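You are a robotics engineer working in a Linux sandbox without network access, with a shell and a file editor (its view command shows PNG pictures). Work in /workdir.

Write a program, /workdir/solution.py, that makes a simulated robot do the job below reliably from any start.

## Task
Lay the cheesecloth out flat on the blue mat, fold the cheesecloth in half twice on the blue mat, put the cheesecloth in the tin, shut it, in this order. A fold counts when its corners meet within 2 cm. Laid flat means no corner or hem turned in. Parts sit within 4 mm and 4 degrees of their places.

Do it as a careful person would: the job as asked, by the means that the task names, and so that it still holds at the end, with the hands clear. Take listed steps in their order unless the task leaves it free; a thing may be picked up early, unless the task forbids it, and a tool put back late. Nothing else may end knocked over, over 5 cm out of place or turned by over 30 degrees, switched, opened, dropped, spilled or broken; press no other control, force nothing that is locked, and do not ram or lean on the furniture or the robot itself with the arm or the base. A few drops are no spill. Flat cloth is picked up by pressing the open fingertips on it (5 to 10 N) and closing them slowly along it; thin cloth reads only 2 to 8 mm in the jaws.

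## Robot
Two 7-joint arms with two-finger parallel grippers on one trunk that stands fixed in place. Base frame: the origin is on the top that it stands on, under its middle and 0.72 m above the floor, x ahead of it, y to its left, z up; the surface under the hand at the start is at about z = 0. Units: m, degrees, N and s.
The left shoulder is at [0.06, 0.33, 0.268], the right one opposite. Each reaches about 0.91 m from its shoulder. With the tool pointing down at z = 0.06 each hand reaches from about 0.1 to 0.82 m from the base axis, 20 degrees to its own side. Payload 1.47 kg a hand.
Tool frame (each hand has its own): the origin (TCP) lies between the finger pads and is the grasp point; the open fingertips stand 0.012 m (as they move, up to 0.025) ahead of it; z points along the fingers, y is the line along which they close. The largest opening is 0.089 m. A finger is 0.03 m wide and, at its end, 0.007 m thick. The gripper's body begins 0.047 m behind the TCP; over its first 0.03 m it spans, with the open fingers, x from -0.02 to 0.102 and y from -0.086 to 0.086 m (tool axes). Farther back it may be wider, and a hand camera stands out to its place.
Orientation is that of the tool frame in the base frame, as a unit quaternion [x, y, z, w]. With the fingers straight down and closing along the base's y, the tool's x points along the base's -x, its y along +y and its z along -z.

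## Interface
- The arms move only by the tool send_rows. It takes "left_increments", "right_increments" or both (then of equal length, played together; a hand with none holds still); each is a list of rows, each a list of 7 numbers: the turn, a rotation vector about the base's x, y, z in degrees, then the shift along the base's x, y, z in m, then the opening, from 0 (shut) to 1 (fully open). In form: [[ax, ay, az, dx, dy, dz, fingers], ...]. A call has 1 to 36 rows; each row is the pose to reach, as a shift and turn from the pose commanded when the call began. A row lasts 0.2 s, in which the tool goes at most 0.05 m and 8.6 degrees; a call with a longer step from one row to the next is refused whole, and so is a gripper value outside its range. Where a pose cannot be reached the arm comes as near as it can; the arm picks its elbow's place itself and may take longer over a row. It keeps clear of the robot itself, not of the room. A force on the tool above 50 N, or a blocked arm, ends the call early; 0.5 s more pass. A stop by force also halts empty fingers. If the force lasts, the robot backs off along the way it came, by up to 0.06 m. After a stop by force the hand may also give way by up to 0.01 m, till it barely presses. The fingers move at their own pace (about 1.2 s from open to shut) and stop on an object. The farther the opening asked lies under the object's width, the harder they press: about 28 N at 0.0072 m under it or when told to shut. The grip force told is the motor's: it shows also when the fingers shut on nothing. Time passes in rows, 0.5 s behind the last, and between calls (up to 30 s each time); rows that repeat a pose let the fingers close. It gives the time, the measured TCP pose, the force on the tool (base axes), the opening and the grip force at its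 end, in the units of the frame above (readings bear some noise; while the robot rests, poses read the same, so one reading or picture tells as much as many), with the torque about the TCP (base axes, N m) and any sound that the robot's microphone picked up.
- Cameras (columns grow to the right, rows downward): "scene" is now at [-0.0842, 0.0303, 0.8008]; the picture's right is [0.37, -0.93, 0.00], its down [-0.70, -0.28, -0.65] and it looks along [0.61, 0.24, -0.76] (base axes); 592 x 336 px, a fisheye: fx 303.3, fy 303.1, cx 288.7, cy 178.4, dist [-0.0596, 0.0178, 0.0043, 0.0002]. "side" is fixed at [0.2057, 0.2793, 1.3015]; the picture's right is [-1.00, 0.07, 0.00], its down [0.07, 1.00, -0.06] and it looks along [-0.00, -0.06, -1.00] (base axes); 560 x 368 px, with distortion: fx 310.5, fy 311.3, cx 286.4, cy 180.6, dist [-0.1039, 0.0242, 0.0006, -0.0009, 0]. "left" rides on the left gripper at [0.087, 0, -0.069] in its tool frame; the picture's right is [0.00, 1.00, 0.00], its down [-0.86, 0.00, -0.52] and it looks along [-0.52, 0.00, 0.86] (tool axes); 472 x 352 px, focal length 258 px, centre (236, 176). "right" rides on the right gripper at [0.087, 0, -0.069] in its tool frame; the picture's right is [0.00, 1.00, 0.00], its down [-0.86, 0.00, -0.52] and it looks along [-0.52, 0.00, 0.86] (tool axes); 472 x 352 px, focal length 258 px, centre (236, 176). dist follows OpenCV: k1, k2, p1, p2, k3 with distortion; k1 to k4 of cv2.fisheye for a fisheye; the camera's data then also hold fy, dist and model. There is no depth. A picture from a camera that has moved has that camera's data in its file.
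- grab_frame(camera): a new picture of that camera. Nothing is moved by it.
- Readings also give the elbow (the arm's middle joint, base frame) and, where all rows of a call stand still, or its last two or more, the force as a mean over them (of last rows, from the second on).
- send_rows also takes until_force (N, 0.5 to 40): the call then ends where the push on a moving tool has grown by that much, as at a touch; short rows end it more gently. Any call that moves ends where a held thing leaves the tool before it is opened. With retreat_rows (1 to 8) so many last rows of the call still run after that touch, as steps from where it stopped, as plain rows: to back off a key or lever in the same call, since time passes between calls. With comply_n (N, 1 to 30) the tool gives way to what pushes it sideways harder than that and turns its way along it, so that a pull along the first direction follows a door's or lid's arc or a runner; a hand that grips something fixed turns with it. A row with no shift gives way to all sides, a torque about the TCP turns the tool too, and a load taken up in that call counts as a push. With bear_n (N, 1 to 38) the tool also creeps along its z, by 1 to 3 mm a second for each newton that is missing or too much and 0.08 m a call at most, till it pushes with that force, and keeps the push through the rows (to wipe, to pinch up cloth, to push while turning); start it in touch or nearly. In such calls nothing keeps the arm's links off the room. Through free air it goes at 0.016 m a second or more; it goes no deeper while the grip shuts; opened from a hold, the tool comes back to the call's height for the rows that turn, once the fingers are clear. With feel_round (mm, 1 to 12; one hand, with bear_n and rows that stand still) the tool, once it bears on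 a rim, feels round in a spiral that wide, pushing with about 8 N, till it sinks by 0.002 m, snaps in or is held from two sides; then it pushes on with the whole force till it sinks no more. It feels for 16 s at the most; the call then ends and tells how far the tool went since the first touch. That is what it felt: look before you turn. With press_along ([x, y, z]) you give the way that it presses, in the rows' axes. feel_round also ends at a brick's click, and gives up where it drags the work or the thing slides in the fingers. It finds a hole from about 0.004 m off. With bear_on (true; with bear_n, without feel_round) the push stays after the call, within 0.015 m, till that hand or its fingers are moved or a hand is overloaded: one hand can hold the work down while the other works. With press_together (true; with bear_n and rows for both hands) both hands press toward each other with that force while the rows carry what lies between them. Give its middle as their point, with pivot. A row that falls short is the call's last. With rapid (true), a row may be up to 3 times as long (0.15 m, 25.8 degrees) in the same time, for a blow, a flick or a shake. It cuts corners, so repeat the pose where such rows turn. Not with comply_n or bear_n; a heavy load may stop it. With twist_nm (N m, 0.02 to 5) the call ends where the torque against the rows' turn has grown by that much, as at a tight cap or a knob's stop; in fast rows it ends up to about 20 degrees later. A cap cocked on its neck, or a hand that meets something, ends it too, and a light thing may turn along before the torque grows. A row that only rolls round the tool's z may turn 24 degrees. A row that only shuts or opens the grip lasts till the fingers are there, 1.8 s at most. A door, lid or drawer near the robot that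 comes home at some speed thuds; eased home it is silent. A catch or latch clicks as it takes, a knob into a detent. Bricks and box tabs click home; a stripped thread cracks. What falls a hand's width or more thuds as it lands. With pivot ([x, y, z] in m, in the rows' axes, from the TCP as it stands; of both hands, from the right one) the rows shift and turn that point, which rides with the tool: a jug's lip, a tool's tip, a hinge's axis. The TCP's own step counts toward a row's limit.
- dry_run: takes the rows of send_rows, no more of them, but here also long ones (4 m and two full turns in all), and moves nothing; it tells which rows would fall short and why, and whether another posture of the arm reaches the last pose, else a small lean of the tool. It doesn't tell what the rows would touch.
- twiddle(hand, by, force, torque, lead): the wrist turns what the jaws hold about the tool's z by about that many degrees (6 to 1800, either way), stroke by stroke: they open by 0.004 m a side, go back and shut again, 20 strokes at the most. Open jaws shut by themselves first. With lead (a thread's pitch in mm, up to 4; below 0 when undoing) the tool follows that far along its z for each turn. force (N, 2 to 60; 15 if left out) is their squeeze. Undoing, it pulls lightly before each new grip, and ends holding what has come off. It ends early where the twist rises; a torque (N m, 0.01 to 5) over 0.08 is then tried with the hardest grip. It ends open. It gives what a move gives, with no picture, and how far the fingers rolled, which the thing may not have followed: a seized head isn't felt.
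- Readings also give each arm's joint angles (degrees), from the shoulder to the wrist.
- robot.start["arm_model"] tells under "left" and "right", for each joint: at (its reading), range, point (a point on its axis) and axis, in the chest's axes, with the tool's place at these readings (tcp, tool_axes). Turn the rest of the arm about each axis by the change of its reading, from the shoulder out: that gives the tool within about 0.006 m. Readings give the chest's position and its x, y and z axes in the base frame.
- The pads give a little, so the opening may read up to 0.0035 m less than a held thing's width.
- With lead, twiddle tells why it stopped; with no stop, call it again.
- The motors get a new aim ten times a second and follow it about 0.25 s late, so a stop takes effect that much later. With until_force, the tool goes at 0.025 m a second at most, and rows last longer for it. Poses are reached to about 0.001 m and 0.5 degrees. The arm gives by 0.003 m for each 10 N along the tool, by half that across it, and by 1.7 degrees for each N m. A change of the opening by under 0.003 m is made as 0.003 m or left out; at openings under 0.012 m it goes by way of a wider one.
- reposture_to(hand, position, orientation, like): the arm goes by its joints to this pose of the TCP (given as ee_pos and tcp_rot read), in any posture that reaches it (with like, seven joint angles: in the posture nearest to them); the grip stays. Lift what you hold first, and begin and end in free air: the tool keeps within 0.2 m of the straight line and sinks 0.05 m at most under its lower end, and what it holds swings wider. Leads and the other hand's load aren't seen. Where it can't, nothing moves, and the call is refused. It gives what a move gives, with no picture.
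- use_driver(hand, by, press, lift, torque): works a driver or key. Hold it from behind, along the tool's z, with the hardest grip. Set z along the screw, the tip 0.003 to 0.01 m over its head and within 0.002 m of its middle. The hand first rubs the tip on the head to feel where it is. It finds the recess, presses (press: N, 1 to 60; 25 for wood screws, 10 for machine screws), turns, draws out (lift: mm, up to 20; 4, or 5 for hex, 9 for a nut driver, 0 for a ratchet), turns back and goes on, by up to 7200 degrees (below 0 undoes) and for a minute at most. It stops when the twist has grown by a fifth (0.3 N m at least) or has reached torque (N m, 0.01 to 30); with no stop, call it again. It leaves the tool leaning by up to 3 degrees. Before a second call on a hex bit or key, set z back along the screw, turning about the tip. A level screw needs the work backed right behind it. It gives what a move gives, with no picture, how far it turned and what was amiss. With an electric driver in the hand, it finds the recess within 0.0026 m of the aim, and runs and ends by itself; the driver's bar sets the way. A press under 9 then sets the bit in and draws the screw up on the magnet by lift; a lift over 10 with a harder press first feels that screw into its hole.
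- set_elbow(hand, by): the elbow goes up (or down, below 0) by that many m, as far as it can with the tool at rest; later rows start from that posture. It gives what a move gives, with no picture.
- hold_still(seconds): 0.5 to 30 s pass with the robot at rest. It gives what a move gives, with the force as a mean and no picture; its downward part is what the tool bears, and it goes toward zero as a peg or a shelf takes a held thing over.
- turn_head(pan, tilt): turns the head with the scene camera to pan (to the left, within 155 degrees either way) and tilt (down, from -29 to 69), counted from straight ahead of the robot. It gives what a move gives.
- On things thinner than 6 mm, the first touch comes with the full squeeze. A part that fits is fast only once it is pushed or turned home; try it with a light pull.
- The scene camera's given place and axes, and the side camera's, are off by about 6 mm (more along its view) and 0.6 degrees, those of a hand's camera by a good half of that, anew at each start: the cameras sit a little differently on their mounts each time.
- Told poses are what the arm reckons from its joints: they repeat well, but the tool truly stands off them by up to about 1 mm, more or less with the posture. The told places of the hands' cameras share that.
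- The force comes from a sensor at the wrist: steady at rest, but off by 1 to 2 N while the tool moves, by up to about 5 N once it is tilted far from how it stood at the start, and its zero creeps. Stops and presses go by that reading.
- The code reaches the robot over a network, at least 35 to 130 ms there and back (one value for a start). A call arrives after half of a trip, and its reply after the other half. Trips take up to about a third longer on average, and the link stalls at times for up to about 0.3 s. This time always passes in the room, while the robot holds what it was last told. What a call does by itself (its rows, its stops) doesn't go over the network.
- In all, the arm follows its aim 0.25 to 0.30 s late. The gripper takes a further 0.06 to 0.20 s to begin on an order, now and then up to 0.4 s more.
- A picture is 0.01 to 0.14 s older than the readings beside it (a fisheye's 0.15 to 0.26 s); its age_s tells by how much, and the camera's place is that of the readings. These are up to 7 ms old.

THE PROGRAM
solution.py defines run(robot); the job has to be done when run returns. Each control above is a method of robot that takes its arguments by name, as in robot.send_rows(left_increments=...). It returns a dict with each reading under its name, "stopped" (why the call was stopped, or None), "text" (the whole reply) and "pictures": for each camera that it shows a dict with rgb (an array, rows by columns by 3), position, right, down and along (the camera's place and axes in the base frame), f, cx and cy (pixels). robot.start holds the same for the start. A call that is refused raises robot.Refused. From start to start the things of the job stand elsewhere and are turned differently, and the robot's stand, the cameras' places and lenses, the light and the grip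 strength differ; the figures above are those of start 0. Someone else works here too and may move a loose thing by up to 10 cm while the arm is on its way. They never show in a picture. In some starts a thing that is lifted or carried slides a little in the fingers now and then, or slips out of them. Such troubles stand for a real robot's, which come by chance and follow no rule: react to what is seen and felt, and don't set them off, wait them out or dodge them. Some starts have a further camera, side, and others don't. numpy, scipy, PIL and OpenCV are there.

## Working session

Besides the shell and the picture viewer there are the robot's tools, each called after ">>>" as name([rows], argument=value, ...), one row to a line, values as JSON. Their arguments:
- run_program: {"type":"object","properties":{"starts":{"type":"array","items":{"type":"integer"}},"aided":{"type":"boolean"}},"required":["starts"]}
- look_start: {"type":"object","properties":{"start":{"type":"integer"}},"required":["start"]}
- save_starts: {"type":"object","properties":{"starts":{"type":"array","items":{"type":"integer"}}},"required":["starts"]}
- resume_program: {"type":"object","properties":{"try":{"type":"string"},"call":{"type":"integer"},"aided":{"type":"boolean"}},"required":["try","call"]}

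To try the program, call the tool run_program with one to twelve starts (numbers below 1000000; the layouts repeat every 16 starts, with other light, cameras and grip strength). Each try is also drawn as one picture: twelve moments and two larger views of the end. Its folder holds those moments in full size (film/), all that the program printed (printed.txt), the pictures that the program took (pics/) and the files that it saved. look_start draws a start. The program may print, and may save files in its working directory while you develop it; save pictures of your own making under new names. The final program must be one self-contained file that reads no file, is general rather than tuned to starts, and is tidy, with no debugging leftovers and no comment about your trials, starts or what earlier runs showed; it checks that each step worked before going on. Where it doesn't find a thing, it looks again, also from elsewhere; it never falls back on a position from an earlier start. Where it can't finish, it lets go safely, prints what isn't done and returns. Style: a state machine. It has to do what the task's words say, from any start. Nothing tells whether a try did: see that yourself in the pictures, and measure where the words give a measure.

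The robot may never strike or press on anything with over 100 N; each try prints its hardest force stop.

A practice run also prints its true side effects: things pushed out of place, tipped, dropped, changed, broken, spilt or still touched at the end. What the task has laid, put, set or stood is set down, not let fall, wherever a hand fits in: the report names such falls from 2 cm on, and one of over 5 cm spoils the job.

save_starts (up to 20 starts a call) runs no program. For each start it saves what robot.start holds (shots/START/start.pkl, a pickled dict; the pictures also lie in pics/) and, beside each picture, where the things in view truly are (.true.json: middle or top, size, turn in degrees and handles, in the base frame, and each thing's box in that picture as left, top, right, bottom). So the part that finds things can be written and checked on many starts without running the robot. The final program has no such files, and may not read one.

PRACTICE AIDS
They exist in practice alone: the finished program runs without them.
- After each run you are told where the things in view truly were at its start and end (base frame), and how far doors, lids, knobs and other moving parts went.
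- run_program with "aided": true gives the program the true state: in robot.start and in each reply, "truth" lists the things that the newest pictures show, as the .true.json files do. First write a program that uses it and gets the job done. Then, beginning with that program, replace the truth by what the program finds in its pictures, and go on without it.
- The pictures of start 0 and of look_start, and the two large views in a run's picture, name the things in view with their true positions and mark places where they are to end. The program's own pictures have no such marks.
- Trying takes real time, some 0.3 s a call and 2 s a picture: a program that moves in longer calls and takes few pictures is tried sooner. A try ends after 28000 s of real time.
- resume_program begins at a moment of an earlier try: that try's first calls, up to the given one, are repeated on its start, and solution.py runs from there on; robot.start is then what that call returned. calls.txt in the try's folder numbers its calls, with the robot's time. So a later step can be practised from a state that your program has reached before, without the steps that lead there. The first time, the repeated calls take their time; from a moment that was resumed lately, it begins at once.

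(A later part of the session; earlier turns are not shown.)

```bash
cd /workdir; grep -n "def smooth" -A18 src_049/d_job.py; cat src/z_exp.py; sh dev/res.sh runs/049_* | cut -c1-220
```

```text
142:    def smooth(self, tip, out, force):
143-        """Flattens the packet's loose corners: one fingertip pins them behind their tip, the other strokes outward and bears on that."""
144-        body = self.body
145-        pin = tip - 0.046 * out
146-        pose = body.eased('left', [*pin, 0.013], wrist_yaw('left', pin, heading(out) + 90), lean=3 * out, spare=0.4)
147-        body.move({'left': body.pose('left').moved((0.06 - body.pose('left').tips[2]) * UP)})
148-        body.move({'left': pose.moved(0.045 * UP)}, grips={'left': 0.0}, wait=2)
149-        body.move({'left': pose}, speed=0.06)
150-        self.rub({'left': -out}, 0.0, 0.46, 10, lambda opening: np.interp(opening, [0.36, 0.46], [0, 7]))
151-        self.rub({'left': -out}, 0.46, 0.46, force)
152-        body.withdraw(['left'])
153-
154-    def knead(self, hand, pin, out, openings):
155-        """Pins the cloth with one fingertip; the other rubs out from there, back, and out again, to these openings."""
156-        body, yaw = self.body, self.jaw_yaw(hand, pin, out, self.body.pose(hand).yaw)
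157-        pose = self.on_edge(body.eased(hand, [*pin, MAT_TOP + 0.0045], yaw, unit(yaw), spare=0.3))
158-        body.hover({hand: pose}, 0.0, 0.04)
159-        body.set_grips({hand: 0.0})
160-        body.move({hand: pose}, speed=0.08)
exec(open('/workdir/src/z_resume.py').read())
RUN = int(os.environ.get('RUNV') or re.search(r'/(\d+)_start', os.getcwd()).group(1))
def setup(job): pass
def own(tag, pic=False):
    job = JOB[0]
    if pic: snap(tag, 'left')
    c = np.array(truth(job.body, 'cheesecloth')['own_corners']); p = job.body.pose('left').tips
    D = c[:, None] - c
    log('RES', tag, 'hand', p.round(3), c[0], ((c[1:] - c[0]) * 1e3).round().astype(int).tolist(), '2D %.0f 3D %.0f' % (np.linalg.norm(D[..., :2], axis=2).max() * 1e3, np.linalg.norm(D, axis=2).max() * 1e3), 'g', job.body.gap('left'), job.body.gap('right'), job.body.now['left_ft_force'][2], job.body.now['left_ft_torque'])
=== runs/049_start221
freed z0.004 [[7,-4,7],[11,-299,4],[-10,-285,2]] 2D 299 3D 299 g 0.0488 0.0488
strip z0.004 [[7,-4,7],[11,-299,4],[-10,-285,2]] 2D 299 3D 299 g 0.0889 0.0889
rub lr z0.004 [[8,-4,8],[13,-267,5],[-10,-264,13]] 2D 267 3D 267 g 0.0064 0.0103
freed z0.004 [[7,-4,8],[12,-285,3],[-14,-275,9]] 2D 285 3D 285 g 0.0488 0.0488
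PRINT fold_twice: the edge has rolled up
strip z0.004 [[7,-4,8],[12,-285,3],[-14,-275,9]] 2D 285 3D 285 g 0.0889 0.0889
PRINT fold_twice: the right hand fell short of [ 0.33 -0.01  0.13]
strip z0.004 [[7,-4,8],[12,-285,3],[-14,-275,9]] 2D 285 3D 285 g 0.0889 0.0889
rub lr z0.004 [[8,-4,8],[11,-256,7],[-13,-256,14]] 2D 256 3D 257 g 0.0048 0.0084
freed z0.004 [[8,-4,8],[12,-278,8],[-10,-272,13]] 2D 278 3D 278 g 0.0488 0.0493
PRINT fold_twice: the edge has rolled up
strip z0.004 [[8,-4,8],[12,-278,8],[-10,-272,13]] 2D 278 3D 278 g 0.0889 0.0889
rub lr z0.004 [[7,-5,8],[7,-246,11],[-17,-246,14]] 2D 247 3D 247 g 0.0048 0.0048
carry z0.004 [[7,-5,8],[5,-91,77],[-19,-90,82]] 2D 92 3D 123 g 0.0035 0.0044
carry z0.004 [[5,-5,9],[5,-43,21],[-19,-42,26]] 2D 46 3D 53 g 0.0035 0.0044
presmooth z0.004 [[6,-3,3],[5,6,15],[-12,-9,6]] 2D 23 3D 24 g 0.0396 0.04
rub l z0.004 [[7,-3,0],[6,11,1],[-9,-7,2]] 2D 23 3D 23 g 0.0416 0.04
rub l z0.003 [[6,-3,1],[12,7,4],[-8,-4,3]] 2D 23 3D 23 g 0.0548 0.04
folded z0.004 [[7,-3,2],[7,10,14],[-14,-11,5]] 2D 30 3D 31 g 0.0405 0.04
PRINT assess: the cloth does not lie as it should
PRINT take_trailing_corner: the cloth has not opened out
PRINT take_trailing_corner: the cloth has not opened out
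PRINT take_trailing_corner: the cloth has not opened out
rub r z0.007 [[-10,289,-3],[279,313,0],[292,21,-2]] 2D 419 3D 419 g 0.0889 0.0675
rub r z0.007 [[-12,289,-3],[277,314,0],[258,51,-3]] 2D 419 3D 419 g 0.0889 0.0123
rub r z0.007 [[-11,289,-3],[280,312,0],[299,15,-3]] 2D 419 3D 419 g 0.0889 0.0851
freed z0.004 [[-28,293,9],[7,296,0],[4,8,0]] 2D 296 3D 296 g 0.0493 0.0488
strip z0.004 [[-28,293,9],[7,296,0],[4,8,0]] 2D 296 3D 296 g 0.0889 0.0889
rub lr z0.004 [[-29,258,10],[6,261,0],[1,-3,19]] 2D 264 3D 265 g 0.0073 0.0079
carry z0.07 [[-31,82,-56],[4,85,-66],[1,6,29]] 2D 88 3D 124 g 0.0035 0.0077
carry z0.015 [[-37,25,2],[0,39,-2],[0,0,30]] 2D 45 3D 53 g 0.0035 0.0077
presmooth z0.022 [[-32,2,-16],[6,14,-16],[1,13,-9]] 2D 40 3D 40 g 0.0396 0.0396
rub l z0.005 [[-38,-7,0],[0,5,-2],[-3,5,-1]] 2D 40 3D 40 g 0.0425 0.0396
rub l z0.005 [[-27,6,-1],[-1,4,-2],[-4,5,-1]] 2D 28 3D 28 g 0.046 0.0396
folded z0.014 [[-36,-7,-8],[2,3,-10],[-1,3,-3]] 2D 39 3D 39 g 0.0407 0.0396
rub l z0.02 [[-30,-9,-13],[0,4,-16],[1,2,-7]] 2D 33 3D 34 g 0.0048 0.0889
carry z0.261 [[18,19,-228],[0,4,-16],[2,2,-7]] 2D 26 3D 229 g 0.0048 0.0889
carry z0.283 [[27,16,-238],[1,5,-15],[2,2,-6]] 2D 31 3D 240 g 0.0048 0.0889
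carry z0.274 [[24,1,-232],[-2,2,-16],[0,1,-6]] 2D 26 3D 233 g 0.0048 0.0889
carry z0.031 [[-46,-53,-26],[-2,2,-17],[1,1,-7]] 2D 72 3D 75 g 0.0048 0.0889
freed z0.014 [[-47,-60,-9],[-12,4,-9],[-9,0,-4]] 2D 76 3D 77 g 0.0708 0.0889
presmooth z0.014 [[-47,-60,-9],[-12,4,-9],[-9,0,-4]] 2D 76 3D 77 g 0.0708 0.0889
rub l z0.016 [[-42,-60,-11],[-13,4,-11],[-10,1,-7]] 2D 73 3D 74 g 0.0411 0.0889
rub l z0.016 [[-42,-61,-11],[-13,4,-11],[-10,1,-9]] 2D 74 3D 75 g 0.042 0.0889
stowed z0.008 [[-45,-63,-3],[-15,3,-3],[-13,0,0]] 2D 77 3D 77 g 0.0411 0.0889
PRINT check_stowed: the packet does not lie folded in the tin
=== runs/049_start222
freed z0.004 [[6,-2,0],[5,-294,10],[-4,-299,0]] 2D 299 3D 299 g 0.0488 0.0484
strip z0.004 [[6,-2,0],[5,-294,10],[-4,-299,0]] 2D 299 3D 299 g 0.0888 0.0884
rub lr z0.004 [[7,-2,0],[4,-264,16],[-6,-262,0]] 2D 264 3D 265 g 0.01 0.004
freed z0.004 [[7,-2,0],[2,-287,12],[-7,-288,0]] 2D 288 3D 288 g 0.0492 0.0484
PRINT fold_twice: the edge has rolled up
strip z0.004 [[7,-2,0],[2,-287,12],[-7,-288,0]] 2D 288 3D 288 g 0.0888 0.0884
rub lr z0.004 [[7,-2,0],[3,-251,14],[-7,-249,1]] 2D 251 3D 251 g 0.004 0.004
carry z0.004 [[7,-2,0],[5,-85,79],[-6,-88,68]] 2D 88 3D 116 g 0.0032 0.004
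carry z0.004 [[7,-2,0],[8,-45,23],[-3,-45,12]] 2D 46 3D 51 g 0.0032 0.004
presmooth z0.004 [[7,-2,0],[7,2,14],[1,-14,17]] 2D 17 3D 22 g 0.04 0.0404
rub l z0.003 [[7,-1,1],[8,5,3],[4,-7,3]] 2D 13 3D 13 g 0.0416 0.0404
rub l z0.004 [[6,-2,0],[7,4,1],[4,-7,2]] 2D 11 3D 11 g 0.048 0.0404
folded z0.004 [[6,-2,0],[8,5,6],[4,-9,5]] 2D 15 3D 15 g 0.0412 0.0404
rub l z0.012 [[4,3,2],[5,7,10],[-3,-4,10]] 2D 14 3D 14 g 0.004 0.0888
carry z0.255 [[4,3,2],[5,7,10],[-3,-4,10]] 2D 14 3D 14 g 0.004 0.0888
carry z0.273 [[4,3,3],[5,5,11],[-3,-6,10]] 2D 14 3D 14 g 0.004 0.0888
carry z0.266 [[5,4,1],[7,8,9],[-1,-2,12]] 2D 13 3D 14 g 0.004 0.0888
carry z0.023 [[4,4,1],[6,8,8],[-1,-2,11]] 2D 12 3D 13 g 0.004 0.0888
freed z0.005 [[3,-2,0],[8,4,14],[8,-14,15]] 2D 18 3D 22 g 0.0708 0.0888
presmooth z0.005 [[3,-2,0],[8,4,14],[8,-14,15]] 2D 18 3D 22 g 0.0708 0.0888
rub l z0.005 [[2,5,2],[6,1,13],[12,-16,6]] 2D 23 3D 24 g 0.0416 0.0888
rub l z0.005 [[2,6,2],[5,2,12],[11,-15,6]] 2D 23 3D 23 g 0.0428 0.0888
stowed z0.005 [[1,6,0],[8,5,8],[11,-17,5]] 2D 25 3D 26 g 0.0412 0.0888
=== runs/049_start223
PRINT take_trailing_corner: the corner was missed
freed z0.004 [[6,-298,0],[14,-300,0],[11,-5,0]] 2D 300 3D 300 g 0.0488 0.0488
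strip z0.004 [[6,-298,0],[14,-300,0],[11,-5,0]] 2D 300 3D 300 g 0.0887 0.0887
rub lr z0.004 [[2,-265,-1],[14,-264,2],[10,-5,0]] 2D 265 3D 265 g 0.006 0.0048
carry z0.004 [[3,-108,70],[13,-88,67],[10,-5,0]] 2D 108 3D 129 g 0.0027 0.0048
carry z0.004 [[1,-58,21],[14,-42,12],[10,-6,0]] 2D 58 3D 62 g 0.0027 0.0048
presmooth z0.004 [[14,-34,21],[17,-6,17],[13,-5,0]] 2D 37 3D 42 g 0.0399 0.0396
rub l z0.003 [[0,-16,30],[19,0,1],[15,-5,0]] 2D 25 3D 38 g 0.0411 0.0396
rub l z0.003 [[4,-3,42],[14,-3,0],[13,-6,0]] 2D 14 3D 43 g 0.0449 0.0396
folded z0.004 [[21,-9,18],[13,-1,10],[11,-6,0]] 2D 23 3D 29 g 0.0405 0.0396
PRINT assess: the cloth does not lie as it should
PRINT take_side_corner: the cloth has not opened out
rub l z0.006 [[-261,-38,-2],[-275,-314,-2],[15,-293,-2]] 2D 417 3D 417 g 0.0677 0.0887
rub l z0.006 [[-249,-82,-2],[-266,-317,-2],[24,-295,-2]] 2D 414 3D 414 g 0.0124 0.0887
rub l z0.006 [[-259,-45,-2],[-272,-316,-2],[18,-294,-2]] 2D 417 3D 417 g 0.0872 0.0887
PRINT mend: stopped in row 3 (left hand): the arm was blocked (arm near the robot's body); the commanded pose is now the measured one
=== runs/049_start224
freed z0.004 [[5,-3,1],[8,-296,1],[0,-298,0]] 2D 298 3D 298 g 0.0486 0.0486
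strip z0.004 [[5,-3,1],[8,-296,1],[0,-298,0]] 2D 298 3D 298 g 0.0889 0.0889
rub lr z0.004 [[6,-4,1],[8,-265,7],[0,-264,0]] 2D 265 3D 265 g 0.0072 0.0046
carry z0.004 [[5,-3,1],[6,-95,67],[-3,-95,62]] 2D 95 3D 116 g 0.0061 0.0046
carry z0.004 [[5,-3,1],[8,-41,11],[0,-42,8]] 2D 42 3D 43 g 0.0061 0.0046
presmooth z0.004 [[5,-2,2],[9,-4,13],[3,-11,16]] 2D 11 3D 20 g 0.0403 0.0403
rub l z0.003 [[5,-3,1],[10,-2,1],[6,-7,2]] 2D 10 3D 10 g 0.0414 0.0399
rub l z0.003 [[5,-3,1],[8,-3,1],[6,-7,2]] 2D 9 3D 9 g 0.0471 0.0399
folded z0.004 [[6,-2,2],[9,-1,4],[6,-7,5]] 2D 9 3D 10 g 0.0407 0.0399
rub l z0.004 [[6,-2,2],[9,-1,4],[6,-7,5]] 2D 9 3D 10 g 0.0638 0.0889
freed z0.004 [[7,1,0],[3,-1,15],[3,-8,10]] 2D 10 3D 16 g 0.0711 0.0889
PRINT stow: the edge has rolled up
rub l z0.011 [[2,-1,-5],[8,5,7],[1,-3,10]] 2D 11 3D 15 g 0.0046 0.0889
carry z0.254 [[2,-1,-6],[9,5,6],[2,-3,10]] 2D 11 3D 16 g 0.0046 0.0889
carry z0.271 [[3,0,-5],[7,4,8],[0,-4,10]] 2D 11 3D 16 g 0.0046 0.0889
carry z0.266 [[1,-2,-6],[8,6,4],[2,-1,10]] 2D 11 3D 16 g 0.0046 0.0889
carry z0.022 [[2,-2,-6],[9,6,4],[2,-1,10]] 2D 11 3D 16 g 0.0046 0.0889
freed z0.005 [[-4,7,0],[3,6,8],[5,-7,7]] 2D 17 3D 18 g 0.0707 0.0889
presmooth z0.005 [[-4,7,0],[3,6,8],[5,-7,7]] 2D 17 3D 18 g 0.0707 0.0889
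rub l z0.005 [[-3,8,0],[3,6,8],[8,-5,7]] 2D 17 3D 18 g 0.0422 0.0889
rub l z0.005 [[-5,6,0],[0,3,9],[8,-5,7]] 2D 17 3D 18 g 0.0433 0.0889
stowed z0.005 [[-5,7,0],[2,5,8],[8,-5,5]] 2D 18 3D 18 g 0.0403 0.0889
=== runs/049_start225
freed z0.004 [[5,-3,1],[13,-298,6],[5,-298,0]] 2D 298 3D 298 g 0.0485 0.0492
strip z0.004 [[5,-3,1],[13,-298,6],[5,-298,0]] 2D 298 3D 298 g 0.0884 0.0888
rub lr z0.004 [[5,-2,1],[10,-260,5],[3,-260,0]] 2D 260 3D 260 g 0.0067 0.0041
carry z0.004 [[5,-2,1],[3,-92,69],[-4,-94,64]] 2D 94 3D 115 g 0.0059 0.0041
carry z0.004 [[5,-3,7],[7,-44,14],[0,-46,9]] 2D 46 3D 47 g 0.0059 0.0041
presmooth z0.004 [[5,-2,0],[5,-1,13],[0,-11,15]] 2D 11 3D 19 g 0.0403 0.0396
rub l z0.003 [[5,-2,1],[5,2,1],[1,-5,3]] 2D 8 3D 8 g 0.0411 0.0396
rub l z0.003 [[5,-3,1],[5,0,1],[2,-5,2]] 2D 6 3D 6 g 0.0437 0.0396
folded z0.004 [[5,-3,0],[5,0,7],[5,-4,8]] 2D 6 3D 10 g 0.0396 0.0396
PRINT assess: the cloth does not lie as it should
freed z0.007 [[-7,-1,-3],[-15,296,-3],[0,293,-2]] 2D 297 3D 297 g 0.0488 0.0492
strip z0.007 [[-7,-1,-3],[-15,296,-3],[0,293,-2]] 2D 297 3D 297 g 0.0888 0.0888
rub lr z0.028 [[5,4,-24],[1,264,-24],[16,260,-23]] 2D 264 3D 265 g 0.0078 0.0041
carry z0.095 [[-3,-7,-25],[-7,80,-91],[8,76,-90]] 2D 87 3D 121 g 0.0037 0.0037
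carry z0.042 [[-4,-1,-27],[-9,43,-38],[5,38,-32]] 2D 44 3D 58 g 0.0037 0.0037
presmooth z0.006 [[-8,-17,15],[-10,2,-2],[3,-4,-1]] 2D 19 3D 26 g 0.0396 0.0396
rub l z0.004 [[-6,-8,1],[-11,3,-1],[3,-3,-1]] 2D 15 3D 15 g 0.0411 0.0396
rub l z0.004 [[-5,-7,2],[-11,4,-1],[3,-3,-1]] 2D 16 3D 16 g 0.0433 0.0396
folded z0.005 [[-3,-8,7],[-12,2,-1],[2,-5,-1]] 2D 16 3D 16 g 0.0407 0.0396
rub l z0.019 [[-10,-9,1],[-9,-7,-9],[-2,-4,-1]] 2D 13 3D 15 g 0.0048 0.0888
carry z0.26 [[-10,-9,5],[-12,-7,-7],[-2,-4,-1]] 2D 14 3D 16 g 0.0044 0.0888
carry z0.283 [[-8,-11,-1],[-5,-7,-13],[0,-3,-3]] 2D 14 3D 16 g 0.0044 0.0888
carry z0.272 [[-8,-11,5],[-8,-11,-7],[-1,-4,-1]] 2D 14 3D 15 g 0.0044 0.0888
carry z0.029 [[-8,-11,5],[-8,-11,-8],[-1,-4,-1]] 2D 14 3D 16 g 0.0044 0.0888
freed z0.016 [[-2,-11,7],[-2,-14,-4],[0,-3,-2]] 2D 14 3D 15 g 0.0718 0.0888
presmooth z0.016 [[-2,-11,7],[-2,-14,-4],[0,-3,-2]] 2D 14 3D 15 g 0.0718 0.0888
rub l z0.013 [[-1,-11,-2],[-2,-12,-8],[0,-1,-4]] 2D 12 3D 15 g 0.0407 0.0888
rub l z0.012 [[-1,-11,-1],[-2,-11,-7],[0,0,-2]] 2D 11 3D 13 g 0.0414 0.0888
stowed z0.009 [[-2,-11,1],[-3,-12,-4],[-1,-1,-2]] 2D 12 3D 13 g 0.0407 0.0888
=== runs/049_start226
PRINT lay: the hands do not hold the ends of one hem
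PRINT assess: the cloth does not lie as it should
=== runs/049_start227
freed z0.004 [[12,-4,0],[9,-298,11],[6,-298,0]] 2D 298 3D 298 g 0.0493 0.0486
strip z0.004 [[12,-4,0],[9,-298,11],[6,-298,0]] 2D 298 3D 298 g 0.089 0.089
rub lr z0.004 [[12,-5,0],[10,-265,5],[3,-264,0]] 2D 265 3D 265 g 0.0064 0.0109
freed z0.004 [[12,-5,0],[6,-287,5],[1,-285,0]] 2D 287 3D 287 g 0.0493 0.0483
PRINT fold_twice: the edge has rolled up
strip z0.004 [[12,-5,0],[6,-287,5],[1,-285,0]] 2D 287 3D 287 g 0.089 0.0883
rub lr z0.004 [[12,-5,0],[8,-252,12],[3,-250,1]] 2D 252 3D 252 g 0.0035 0.0038
carry z0.004 [[11,-5,0],[12,-91,77],[5,-93,68]] 2D 93 3D 120 g 0.0032 0.0038
carry z0.004 [[12,-5,0],[18,-49,21],[12,-49,11]] 2D 52 3D 56 g 0.0032 0.0038
presmooth z0.004 [[12,-2,0],[16,21,8],[18,-2,19]] 2D 26 3D 28 g 0.0397 0.0397
rub l z0.004 [[12,-2,0],[16,21,8],[21,-4,22]] 2D 26 3D 31 g 0.0416 0.0397
rub l z0.004 [[9,-5,0],[16,12,17],[17,-10,22]] 2D 22 3D 30 g 0.0547 0.0397
folded z0.004 [[11,-3,0],[16,22,8],[20,3,15]] 2D 27 3D 28 g 0.0403 0.0397
PRINT assess: the cloth does not lie as it should
freed z0.007 [[-10,-3,-3],[-10,294,-3],[3,289,4]] 2D 297 3D 297 g 0.0486 0.0486
strip z0.007 [[-10,-3,-3],[-10,294,-3],[3,289,4]] 2D 297 3D 297 g 0.089 0.089
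rub lr z0.032 [[-8,4,-28],[-3,259,-28],[9,254,-21]] 2D 259 3D 261 g 0.0045 0.0035
carry z0.098 [[-9,-7,-28],[-6,81,-94],[7,76,-88]] 2D 88 3D 124 g 0.0035 0.0032
carry z0.043 [[-10,-1,-29],[-9,46,-39],[3,42,-27]] 2D 47 3D 61 g 0.0035 0.0032
presmooth z0.008 [[-24,-28,17],[-14,-22,-4],[-2,-25,-3]] 2D 37 3D 41 g 0.0397 0.04
rub l z0.009 [[-12,-27,14],[-14,-23,-5],[-2,-25,-4]] 2D 30 3D 33 g 0.0403 0.04
rub l z0.01 [[-14,-22,11],[-18,-21,-6],[-6,-23,-6]] 2D 28 3D 28 g 0.0435 0.04
folded z0.009 [[-14,-22,14],[-17,-22,-5],[-5,-25,-5]] 2D 28 3D 30 g 0.04 0.04
PRINT assess: the cloth does not lie as it should
PRINT take_trailing_corner: the cloth has not opened out
=== runs/049_start228
rub l z0.004 [[288,-4,25],[290,-294,0],[-3,-292,0]] 2D 413 3D 413 g 0.0672 0.0884
rub l z0.004 [[252,-39,23],[289,-293,0],[-4,-289,0]] 2D 412 3D 412 g 0.0124 0.0884
rub l z0.004 [[299,7,0],[291,-292,0],[-2,-290,0]] 2D 423 3D 423 g 0.0852 0.0884
freed z0.007 [[0,-9,22],[6,-296,-3],[-1,-298,-3]] 2D 298 3D 298 g 0.0488 0.0488
strip z0.007 [[0,-9,22],[6,-296,-3],[-1,-298,-3]] 2D 298 3D 298 g 0.0888 0.0888
rub lr z0.008 [[0,-9,21],[1,-267,22],[-6,-263,-4]] 2D 267 3D 268 g 0.0092 0.0036
freed z0.008 [[0,-9,21],[0,-284,13],[-9,-265,-4]] 2D 284 3D 284 g 0.0484 0.0492
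PRINT fold_twice: the edge has rolled up
strip z0.008 [[0,-9,21],[0,-284,13],[-9,-265,-4]] 2D 284 3D 284 g 0.0884 0.0888
rub lr z0.007 [[-1,-10,22],[1,-254,38],[-9,-248,5]] 2D 254 3D 257 g 0.004 0.004
carry z0.008 [[0,-9,21],[5,-82,101],[-9,-88,70]] 2D 88 3D 130 g 0.0036 0.004
carry z0.008 [[4,-4,12],[4,-37,45],[-10,-36,13]] 2D 37 3D 58 g 0.0036 0.0044
presmooth z0.004 [[5,4,1],[5,14,2],[-6,8,17]] 2D 15 3D 20 g 0.0396 0.0396
rub l z0.004 [[5,4,2],[4,14,9],[-3,3,20]] 2D 15 3D 20 g 0.0416 0.0396
rub l z0.004 [[5,4,2],[7,14,3],[-2,4,20]] 2D 16 3D 22 g 0.0428 0.0396
folded z0.004 [[5,4,1],[6,15,2],[0,13,16]] 2D 16 3D 21 g 0.0412 0.0396
rub l z0.004 [[5,4,1],[6,15,2],[0,13,16]] 2D 16 3D 21 g 0.0668 0.0888
freed z0.004 [[4,0,2],[8,10,7],[-1,7,22]] 2D 13 3D 23 g 0.0716 0.0888
PRINT stow: the edge has rolled up
rub l z0.004 [[4,0,2],[9,9,7],[-1,7,23]] 2D 13 3D 24 g 0.0476 0.0888
freed z0.004 [[1,1,2],[7,10,8],[-3,2,25]] 2D 13 3D 25 g 0.0716 0.0888
PRINT stow: the edge has rolled up
rub l z0.004 [[1,1,2],[10,7,6],[-1,3,24]] 2D 12 3D 24 g 0.0456 0.0888
freed z0.004 [[2,1,2],[9,7,5],[-1,0,24]] 2D 12 3D 24 g 0.0708 0.0888
PRINT stow: the edge has rolled up
PRINT assess: the cloth does not lie as it should
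rub r z0.004 [[-268,-39,10],[-276,244,0],[9,234,3]] 2D 389 3D 389 g 0.0888 0.0656
rub r z0.004 [[-262,-85,11],[-278,199,0],[8,188,4]] 2D 384 3D 384 g 0.0888 0.0132
rub r z0.004 [[-262,-37,9],[-276,247,0],[12,234,5]] 2D 385 3D 385 g 0.0888 0.0848
rub r z0.004 [[-269,-33,8],[-281,250,0],[7,237,5]] 2D 386 3D 386 g 0.0888 0.0676
rub r z0.004 [[-239,-67,7],[-250,215,0],[37,203,5]] 2D 386 3D 386 g 0.0888 0.012
rub r z0.004 [[-270,-30,7],[-277,253,0],[9,237,5]] 2D 386 3D 386 g 0.0888 0.0852
rub r z0.004 [[-287,-18,0],[-274,252,0],[13,236,5]] 2D 393 3D 393 g 0.0888 0.0676
rub r z0.004 [[-232,-19,0],[-272,252,0],[16,236,5]] 2D 371 3D 371 g 0.0888 0.0116
rub r z0.004 [[-270,-28,10],[-272,252,0],[16,236,5]] 2D 389 3D 389 g 0.0888 0.0852
rub r z0.004 [[-277,-25,7],[-278,255,0],[10,239,5]] 2D 390 3D 390 g 0.0888 0.0656
rub r z0.004 [[-245,-60,7],[-246,221,0],[41,204,5]] 2D 389 3D 389 g 0.0888 0.0116
rub r z0.004 [[-277,-23,8],[-275,259,0],[11,238,5]] 2D 389 3D 389 g 0.0888 0.0852
PRINT assess: the cloth does not lie as it should
=== runs/049_start229
freed z0.004 [[5,-3,2],[6,-298,2],[1,-298,0]] 2D 298 3D 298 g 0.0493 0.0493
strip z0.004 [[5,-3,2],[6,-298,2],[1,-298,0]] 2D 298 3D 298 g 0.0887 0.0887
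rub lr z0.004 [[5,-3,2],[2,-260,2],[-3,-259,-1]] 2D 260 3D 260 g 0.0061 0.0048
carry z0.004 [[5,-4,3],[2,-88,68],[-4,-90,63]] 2D 90 3D 111 g 0.0054 0.0044
carry z0.004 [[5,-5,3],[6,-42,12],[-1,-43,8]] 2D 43 3D 44 g 0.0054 0.0044
presmooth z0.004 [[4,-4,2],[6,-6,15],[1,-14,17]] 2D 14 3D 22 g 0.0405 0.0401
rub l z0.003 [[4,-4,1],[7,-2,2],[4,-7,3]] 2D 8 3D 9 g 0.0415 0.0401
rub l z0.004 [[4,-4,0],[6,-3,1],[3,-7,2]] 2D 8 3D 8 g 0.049 0.0401
folded z0.004 [[6,-2,2],[7,-2,13],[-2,-17,6]] 2D 17 3D 19 g 0.0408 0.0401
PRINT assess: the cloth does not lie as it should
PRINT take_trailing_corner: the corner was missed
rub r z0.012 [[-245,36,6],[-259,308,-8],[30,283,-2]] 2D 402 3D 403 g 0.0887 0.0694
rub r z0.011 [[-214,67,7],[-261,307,-7],[30,284,-1]] 2D 403 3D 403 g 0.0887 0.0136
rub r z0.01 [[-244,38,9],[-262,310,-6],[29,282,0]] 2D 406 3D 406 g 0.0887 0.084
PRINT assess: the cloth does not lie as it should
=== runs/049_start230
freed z0.004 [[4,-2,1],[5,-298,1],[-2,-298,0]] 2D 298 3D 298 g 0.0488 0.0484
strip z0.004 [[4,-2,1],[5,-298,1],[-2,-298,0]] 2D 298 3D 298 g 0.0888 0.0884
rub lr z0.004 [[4,-3,1],[6,-263,7],[-2,-262,0]] 2D 263 3D 263 g 0.0081 0.012
freed z0.004 [[4,-2,1],[4,-285,2],[-3,-286,0]] 2D 286 3D 286 g 0.0491 0.0484
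PRINT fold_twice: the edge has rolled up
strip z0.004 [[4,-2,1],[4,-285,2],[-3,-286,0]] 2D 286 3D 286 g 0.0888 0.0884
rub lr z0.004 [[3,-2,1],[5,-251,7],[-2,-250,1]] 2D 251 3D 251 g 0.004 0.0072
carry z0.004 [[4,-2,1],[6,-94,72],[-2,-95,66]] 2D 95 3D 119 g 0.0036 0.0048
carry z0.004 [[4,-3,0],[6,-42,16],[-1,-42,10]] 2D 42 3D 45 g 0.0036 0.0048
presmooth z0.004 [[3,-1,0],[6,5,16],[2,-13,17]] 2D 18 3D 21 g 0.0396 0.04
rub l z0.004 [[4,-1,0],[7,9,4],[4,-8,9]] 2D 17 3D 18 g 0.042 0.04
rub l z0.004 [[3,-2,0],[8,8,1],[5,-5,3]] 2D 13 3D 13 g 0.0612 0.04
folded z0.004 [[4,-2,0],[5,7,9],[5,-10,6]] 2D 17 3D 17 g 0.04 0.04
rub l z0.004 [[4,-2,0],[5,7,9],[5,-10,6]] 2D 17 3D 17 g 0.084 0.0888
freed z0.004 [[1,3,1],[1,7,16],[-2,-1,5]] 2D 9 3D 17 g 0.0712 0.0888
PRINT stow: the edge has rolled up
rub l z0.004 [[1,3,1],[1,7,16],[-2,-1,5]] 2D 9 3D 17 g 0.0676 0.0888
freed z0.005 [[0,6,0],[-2,17,8],[-5,2,5]] 2D 17 3D 19 g 0.0709 0.0888
PRINT stow: the edge has rolled up
rub l z0.005 [[0,6,-1],[-2,17,8],[-5,2,5]] 2D 17 3D 19 g 0.0644 0.0888
freed z0.007 [[0,5,-2],[-1,17,3],[-6,3,3]] 2D 17 3D 17 g 0.0709 0.0888
PRINT stow: the edge has rolled up
rub l z0.007 [[0,5,-2],[-1,17,4],[-6,3,3]] 2D 17 3D 17 g 0.0699 0.0888
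freed z0.011 [[-1,5,-1],[-2,18,2],[-4,3,3]] 2D 18 3D 18 g 0.0712 0.0888
PRINT stow: the edge has rolled up
rub l z0.011 [[-1,5,-1],[-2,18,1],[-4,3,3]] 2D 18 3D 18 g 0.072 0.0888
freed z0.009 [[-1,5,0],[-1,18,3],[-5,2,3]] 2D 18 3D 18 g 0.0712 0.0888
PRINT stow: the edge has rolled up
rub l z0.009 [[-1,4,-2],[2,9,15],[-3,-1,6]] 2D 11 3D 18 g 0.0064 0.0888
carry z0.251 [[0,4,-3],[5,9,14],[-2,-1,6]] 2D 12 3D 18 g 0.0064 0.0888
carry z0.272 [[0,5,-2],[2,7,16],[-4,-1,6]] 2D 10 3D 18 g 0.0064 0.0888
carry z0.263 [[0,4,-3],[6,10,13],[-2,0,7]] 2D 13 3D 18 g 0.0064 0.0888
carry z0.019 [[0,3,-3],[6,10,14],[-2,0,7]] 2D 13 3D 19 g 0.0064 0.0888
freed z0.005 [[0,18,3],[2,32,10],[-2,18,10]] 2D 32 3D 34 g 0.0712 0.0888
presmooth z0.005 [[0,18,3],[2,32,10],[-2,18,10]] 2D 32 3D 34 g 0.0712 0.0888
rub l z0.005 [[0,20,0],[3,33,1],[1,20,6]] 2D 33 3D 33 g 0.0408 0.0888
rub l z0.005 [[0,21,0],[0,30,1],[1,20,7]] 2D 30 3D 30 g 0.0424 0.0888
stowed z0.005 [[1,19,0],[1,31,2],[3,18,3]] 2D 31 3D 31 g 0.0404 0.0888
=== runs/049_start231
freed z0.006 [[5,-4,3],[9,-297,1],[0,-298,-2]] 2D 298 3D 298 g 0.0483 0.0483
strip z0.006 [[5,-4,3],[9,-297,1],[0,-298,-2]] 2D 298 3D 298 g 0.0886 0.0886
rub lr z0.006 [[6,-4,2],[6,-260,1],[-3,-260,-2]] 2D 260 3D 260 g 0.0063 0.0035
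carry z0.006 [[5,-4,3],[2,-86,66],[-8,-87,60]] 2D 87 3D 108 g 0.0059 0.0035
carry z0.006 [[5,-5,5],[4,-38,10],[-5,-40,6]] 2D 40 3D 41 g 0.0059 0.0035
presmooth z0.006 [[4,-3,4],[7,-2,7],[-2,-9,14]] 2D 11 3D 17 g 0.0399 0.0395
rub l z0.003 [[5,-3,1],[7,-1,1],[-1,-5,3]] 2D 9 3D 9 g 0.042 0.0395
rub l z0.003 [[5,-4,1],[6,-3,1],[1,-4,2]] 2D 7 3D 7 g 0.0497 0.0395
folded z0.005 [[5,-4,1],[6,-1,3],[-3,-5,5]] 2D 10 3D 10 g 0.0403 0.0395
rub l z0.005 [[5,-4,1],[6,-1,3],[-3,-5,5]] 2D 10 3D 10 g 0.064 0.0886
freed z0.006 [[8,-4,3],[10,-8,10],[-5,-9,10]] 2D 15 3D 16 g 0.0717 0.0886
PRINT stow: the edge has rolled up
rub l z0.007 [[7,-2,2],[9,-6,9],[-6,-7,10]] 2D 15 3D 16 g 0.0497 0.0886
freed z0.008 [[8,-2,3],[6,-2,13],[-1,-5,12]] 2D 9 3D 14 g 0.0707 0.0886
PRINT stow: the edge has rolled up
rub l z0.008 [[8,-2,3],[6,-2,13],[-1,-5,12]] 2D 9 3D 14 g 0.0595 0.0886
freed z0.005 [[7,-1,8],[3,-1,19],[0,-9,15]] 2D 11 3D 19 g 0.0711 0.0886
PRINT stow: the edge has rolled up
rub l z0.014 [[7,3,-1],[1,1,14],[-6,-6,8]] 2D 16 3D 18 g 0.0038 0.0886
carry z0.257 [[7,3,-2],[3,1,14],[-5,-6,9]] 2D 15 3D 19 g 0.0038 0.0886
carry z0.276 [[7,4,1],[-1,-1,14],[-6,-8,6]] 2D 18 3D 18 g 0.0038 0.0886
carry z0.269 [[7,4,-3],[3,3,14],[-4,-6,10]] 2D 15 3D 20 g 0.0038 0.0886
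carry z0.024 [[7,4,-2],[3,3,14],[-4,-6,10]] 2D 15 3D 19 g 0.0038 0.0886
freed z0.009 [[-6,12,4],[-5,9,13],[-8,-4,7]] 2D 16 3D 17 g 0.0707 0.0886
presmooth z0.009 [[-6,12,4],[-5,9,13],[-8,-4,7]] 2D 16 3D 17 g 0.0707 0.0886
rub l z0.006 [[-7,12,1],[-7,9,11],[-7,-2,7]] 2D 14 3D 16 g 0.0416 0.0886
rub l z0.006 [[-7,12,1],[-7,9,10],[-7,-2,7]] 2D 14 3D 15 g 0.0427 0.0886
stowed z0.008 [[-6,13,1],[-5,11,7],[-6,0,6]] 2D 14 3D 14 g 0.0413 0.0886
=== runs/049_start232
rub l z0.01 [[295,1,-6],[296,-292,-6],[1,-292,-6]] 2D 416 3D 416 g 0.0676 0.0888
rub l z0.008 [[290,64,-4],[305,-233,-4],[8,-232,-4]] 2D 409 3D 409 g 0.0115 0.0888
rub l z0.012 [[287,22,-8],[298,-274,-8],[1,-273,-8]] 2D 411 3D 411 g 0.0848 0.0888
rub r z0.012 [[288,22,-8],[298,-274,-8],[2,-273,-8]] 2D 411 3D 411 g 0.0848 0.0676
rub r z0.012 [[288,22,-8],[281,-269,-8],[20,-274,-8]] 2D 399 3D 399 g 0.0848 0.012
rub r z0.012 [[289,21,-8],[297,-276,-8],[3,-277,-8]] 2D 413 3D 413 g 0.0848 0.0857
freed z0.004 [[6,-2,1],[8,-298,1],[3,-298,0]] 2D 298 3D 298 g 0.0483 0.0487
strip z0.004 [[6,-2,1],[8,-298,1],[3,-298,0]] 2D 298 3D 298 g 0.0884 0.0888
rub lr z0.004 [[7,-1,1],[9,-262,5],[3,-261,0]] 2D 262 3D 262 g 0.0067 0.0048
carry z0.004 [[7,-2,1],[8,-94,69],[2,-97,63]] 2D 97 3D 117 g 0.0061 0.0044
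carry z0.004 [[6,-3,1],[7,-43,13],[1,-45,8]] 2D 45 3D 46 g 0.0061 0.0044
presmooth z0.004 [[6,-2,0],[9,-8,13],[6,-13,15]] 2D 14 3D 21 g 0.0403 0.0397
rub l z0.004 [[6,-2,0],[10,-5,1],[7,-10,3]] 2D 12 3D 13 g 0.042 0.0397
rub l z0.004 [[6,-1,1],[8,-4,2],[9,-7,3]] 2D 11 3D 12 g 0.0531 0.0397
folded z0.004 [[6,-1,2],[5,-2,9],[3,-14,5]] 2D 14 3D 15 g 0.0399 0.0397
PRINT assess: the cloth does not lie as it should
rub l z0.009 [[-295,-11,-5],[-301,261,-5],[-14,292,-4]] 2D 413 3D 413 g 0.0645 0.0888
rub l z0.009 [[-295,-11,-5],[-301,261,-5],[-14,292,-4]] 2D 413 3D 413 g 0.0649 0.0888
rub l z0.008 [[-292,-14,-4],[-285,267,-4],[-15,290,-3]] 2D 411 3D 411 g 0.0393 0.0888
rub l z0.009 [[-293,-17,-5],[-303,268,1],[-19,290,-4]] 2D 411 3D 411 g 0.0525 0.0888
rub l z0.009 [[-294,-17,-5],[-266,248,2],[-19,290,-4]] 2D 412 3D 412 g 0.0124 0.0888
rub l z0.009 [[-294,-17,-5],[-301,264,-5],[-19,290,-4]] 2D 412 3D 412 g 0.0588 0.0888
rub r z0.007 [[-294,-17,-3],[-300,266,0],[-20,290,-2]] 2D 411 3D 411 g 0.0848 0.0676
rub r z0.013 [[-257,-21,-9],[-285,263,-6],[-5,287,-8]] 2D 398 3D 398 g 0.0848 0.0132
rub r z0.007 [[-293,-15,-3],[-300,273,2],[-18,289,-2]] 2D 410 3D 410 g 0.0848 0.0853
freed z0.009 [[-4,-2,-5],[-10,294,-3],[-1,292,-1]] 2D 296 3D 296 g 0.0483 0.0487
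strip z0.009 [[-4,-2,-5],[-10,294,-3],[-1,292,-1]] 2D 296 3D 296 g 0.0884 0.0888
rub lr z0.03 [[-5,-1,-26],[-9,258,-24],[0,255,-22]] 2D 259 3D 259 g 0.0061 0.0023
carry z0.093 [[-8,-7,-24],[-12,82,-87],[-4,79,-85]] 2D 89 3D 120 g 0.0036 0.0021
carry z0.039 [[-8,-2,-25],[-18,47,-33],[-9,45,-30]] 2D 50 3D 60 g 0.0036 0.0021
presmooth z0.004 [[8,-40,25],[-21,-2,2],[-14,1,1]] 2D 48 3D 53 g 0.0403 0.0403
rub l z0.004 [[7,-34,27],[-24,-3,2],[-17,-1,0]] 2D 44 3D 50 g 0.0416 0.0403
rub l z0.004 [[-10,-45,26],[-25,2,1],[-17,2,0]] 2D 49 3D 55 g 0.0527 0.0403
folded z0.004 [[-4,-36,27],[-25,1,2],[-17,2,0]] 2D 43 3D 49 g 0.0407 0.0403
PRINT assess: the cloth does not lie as it should
```

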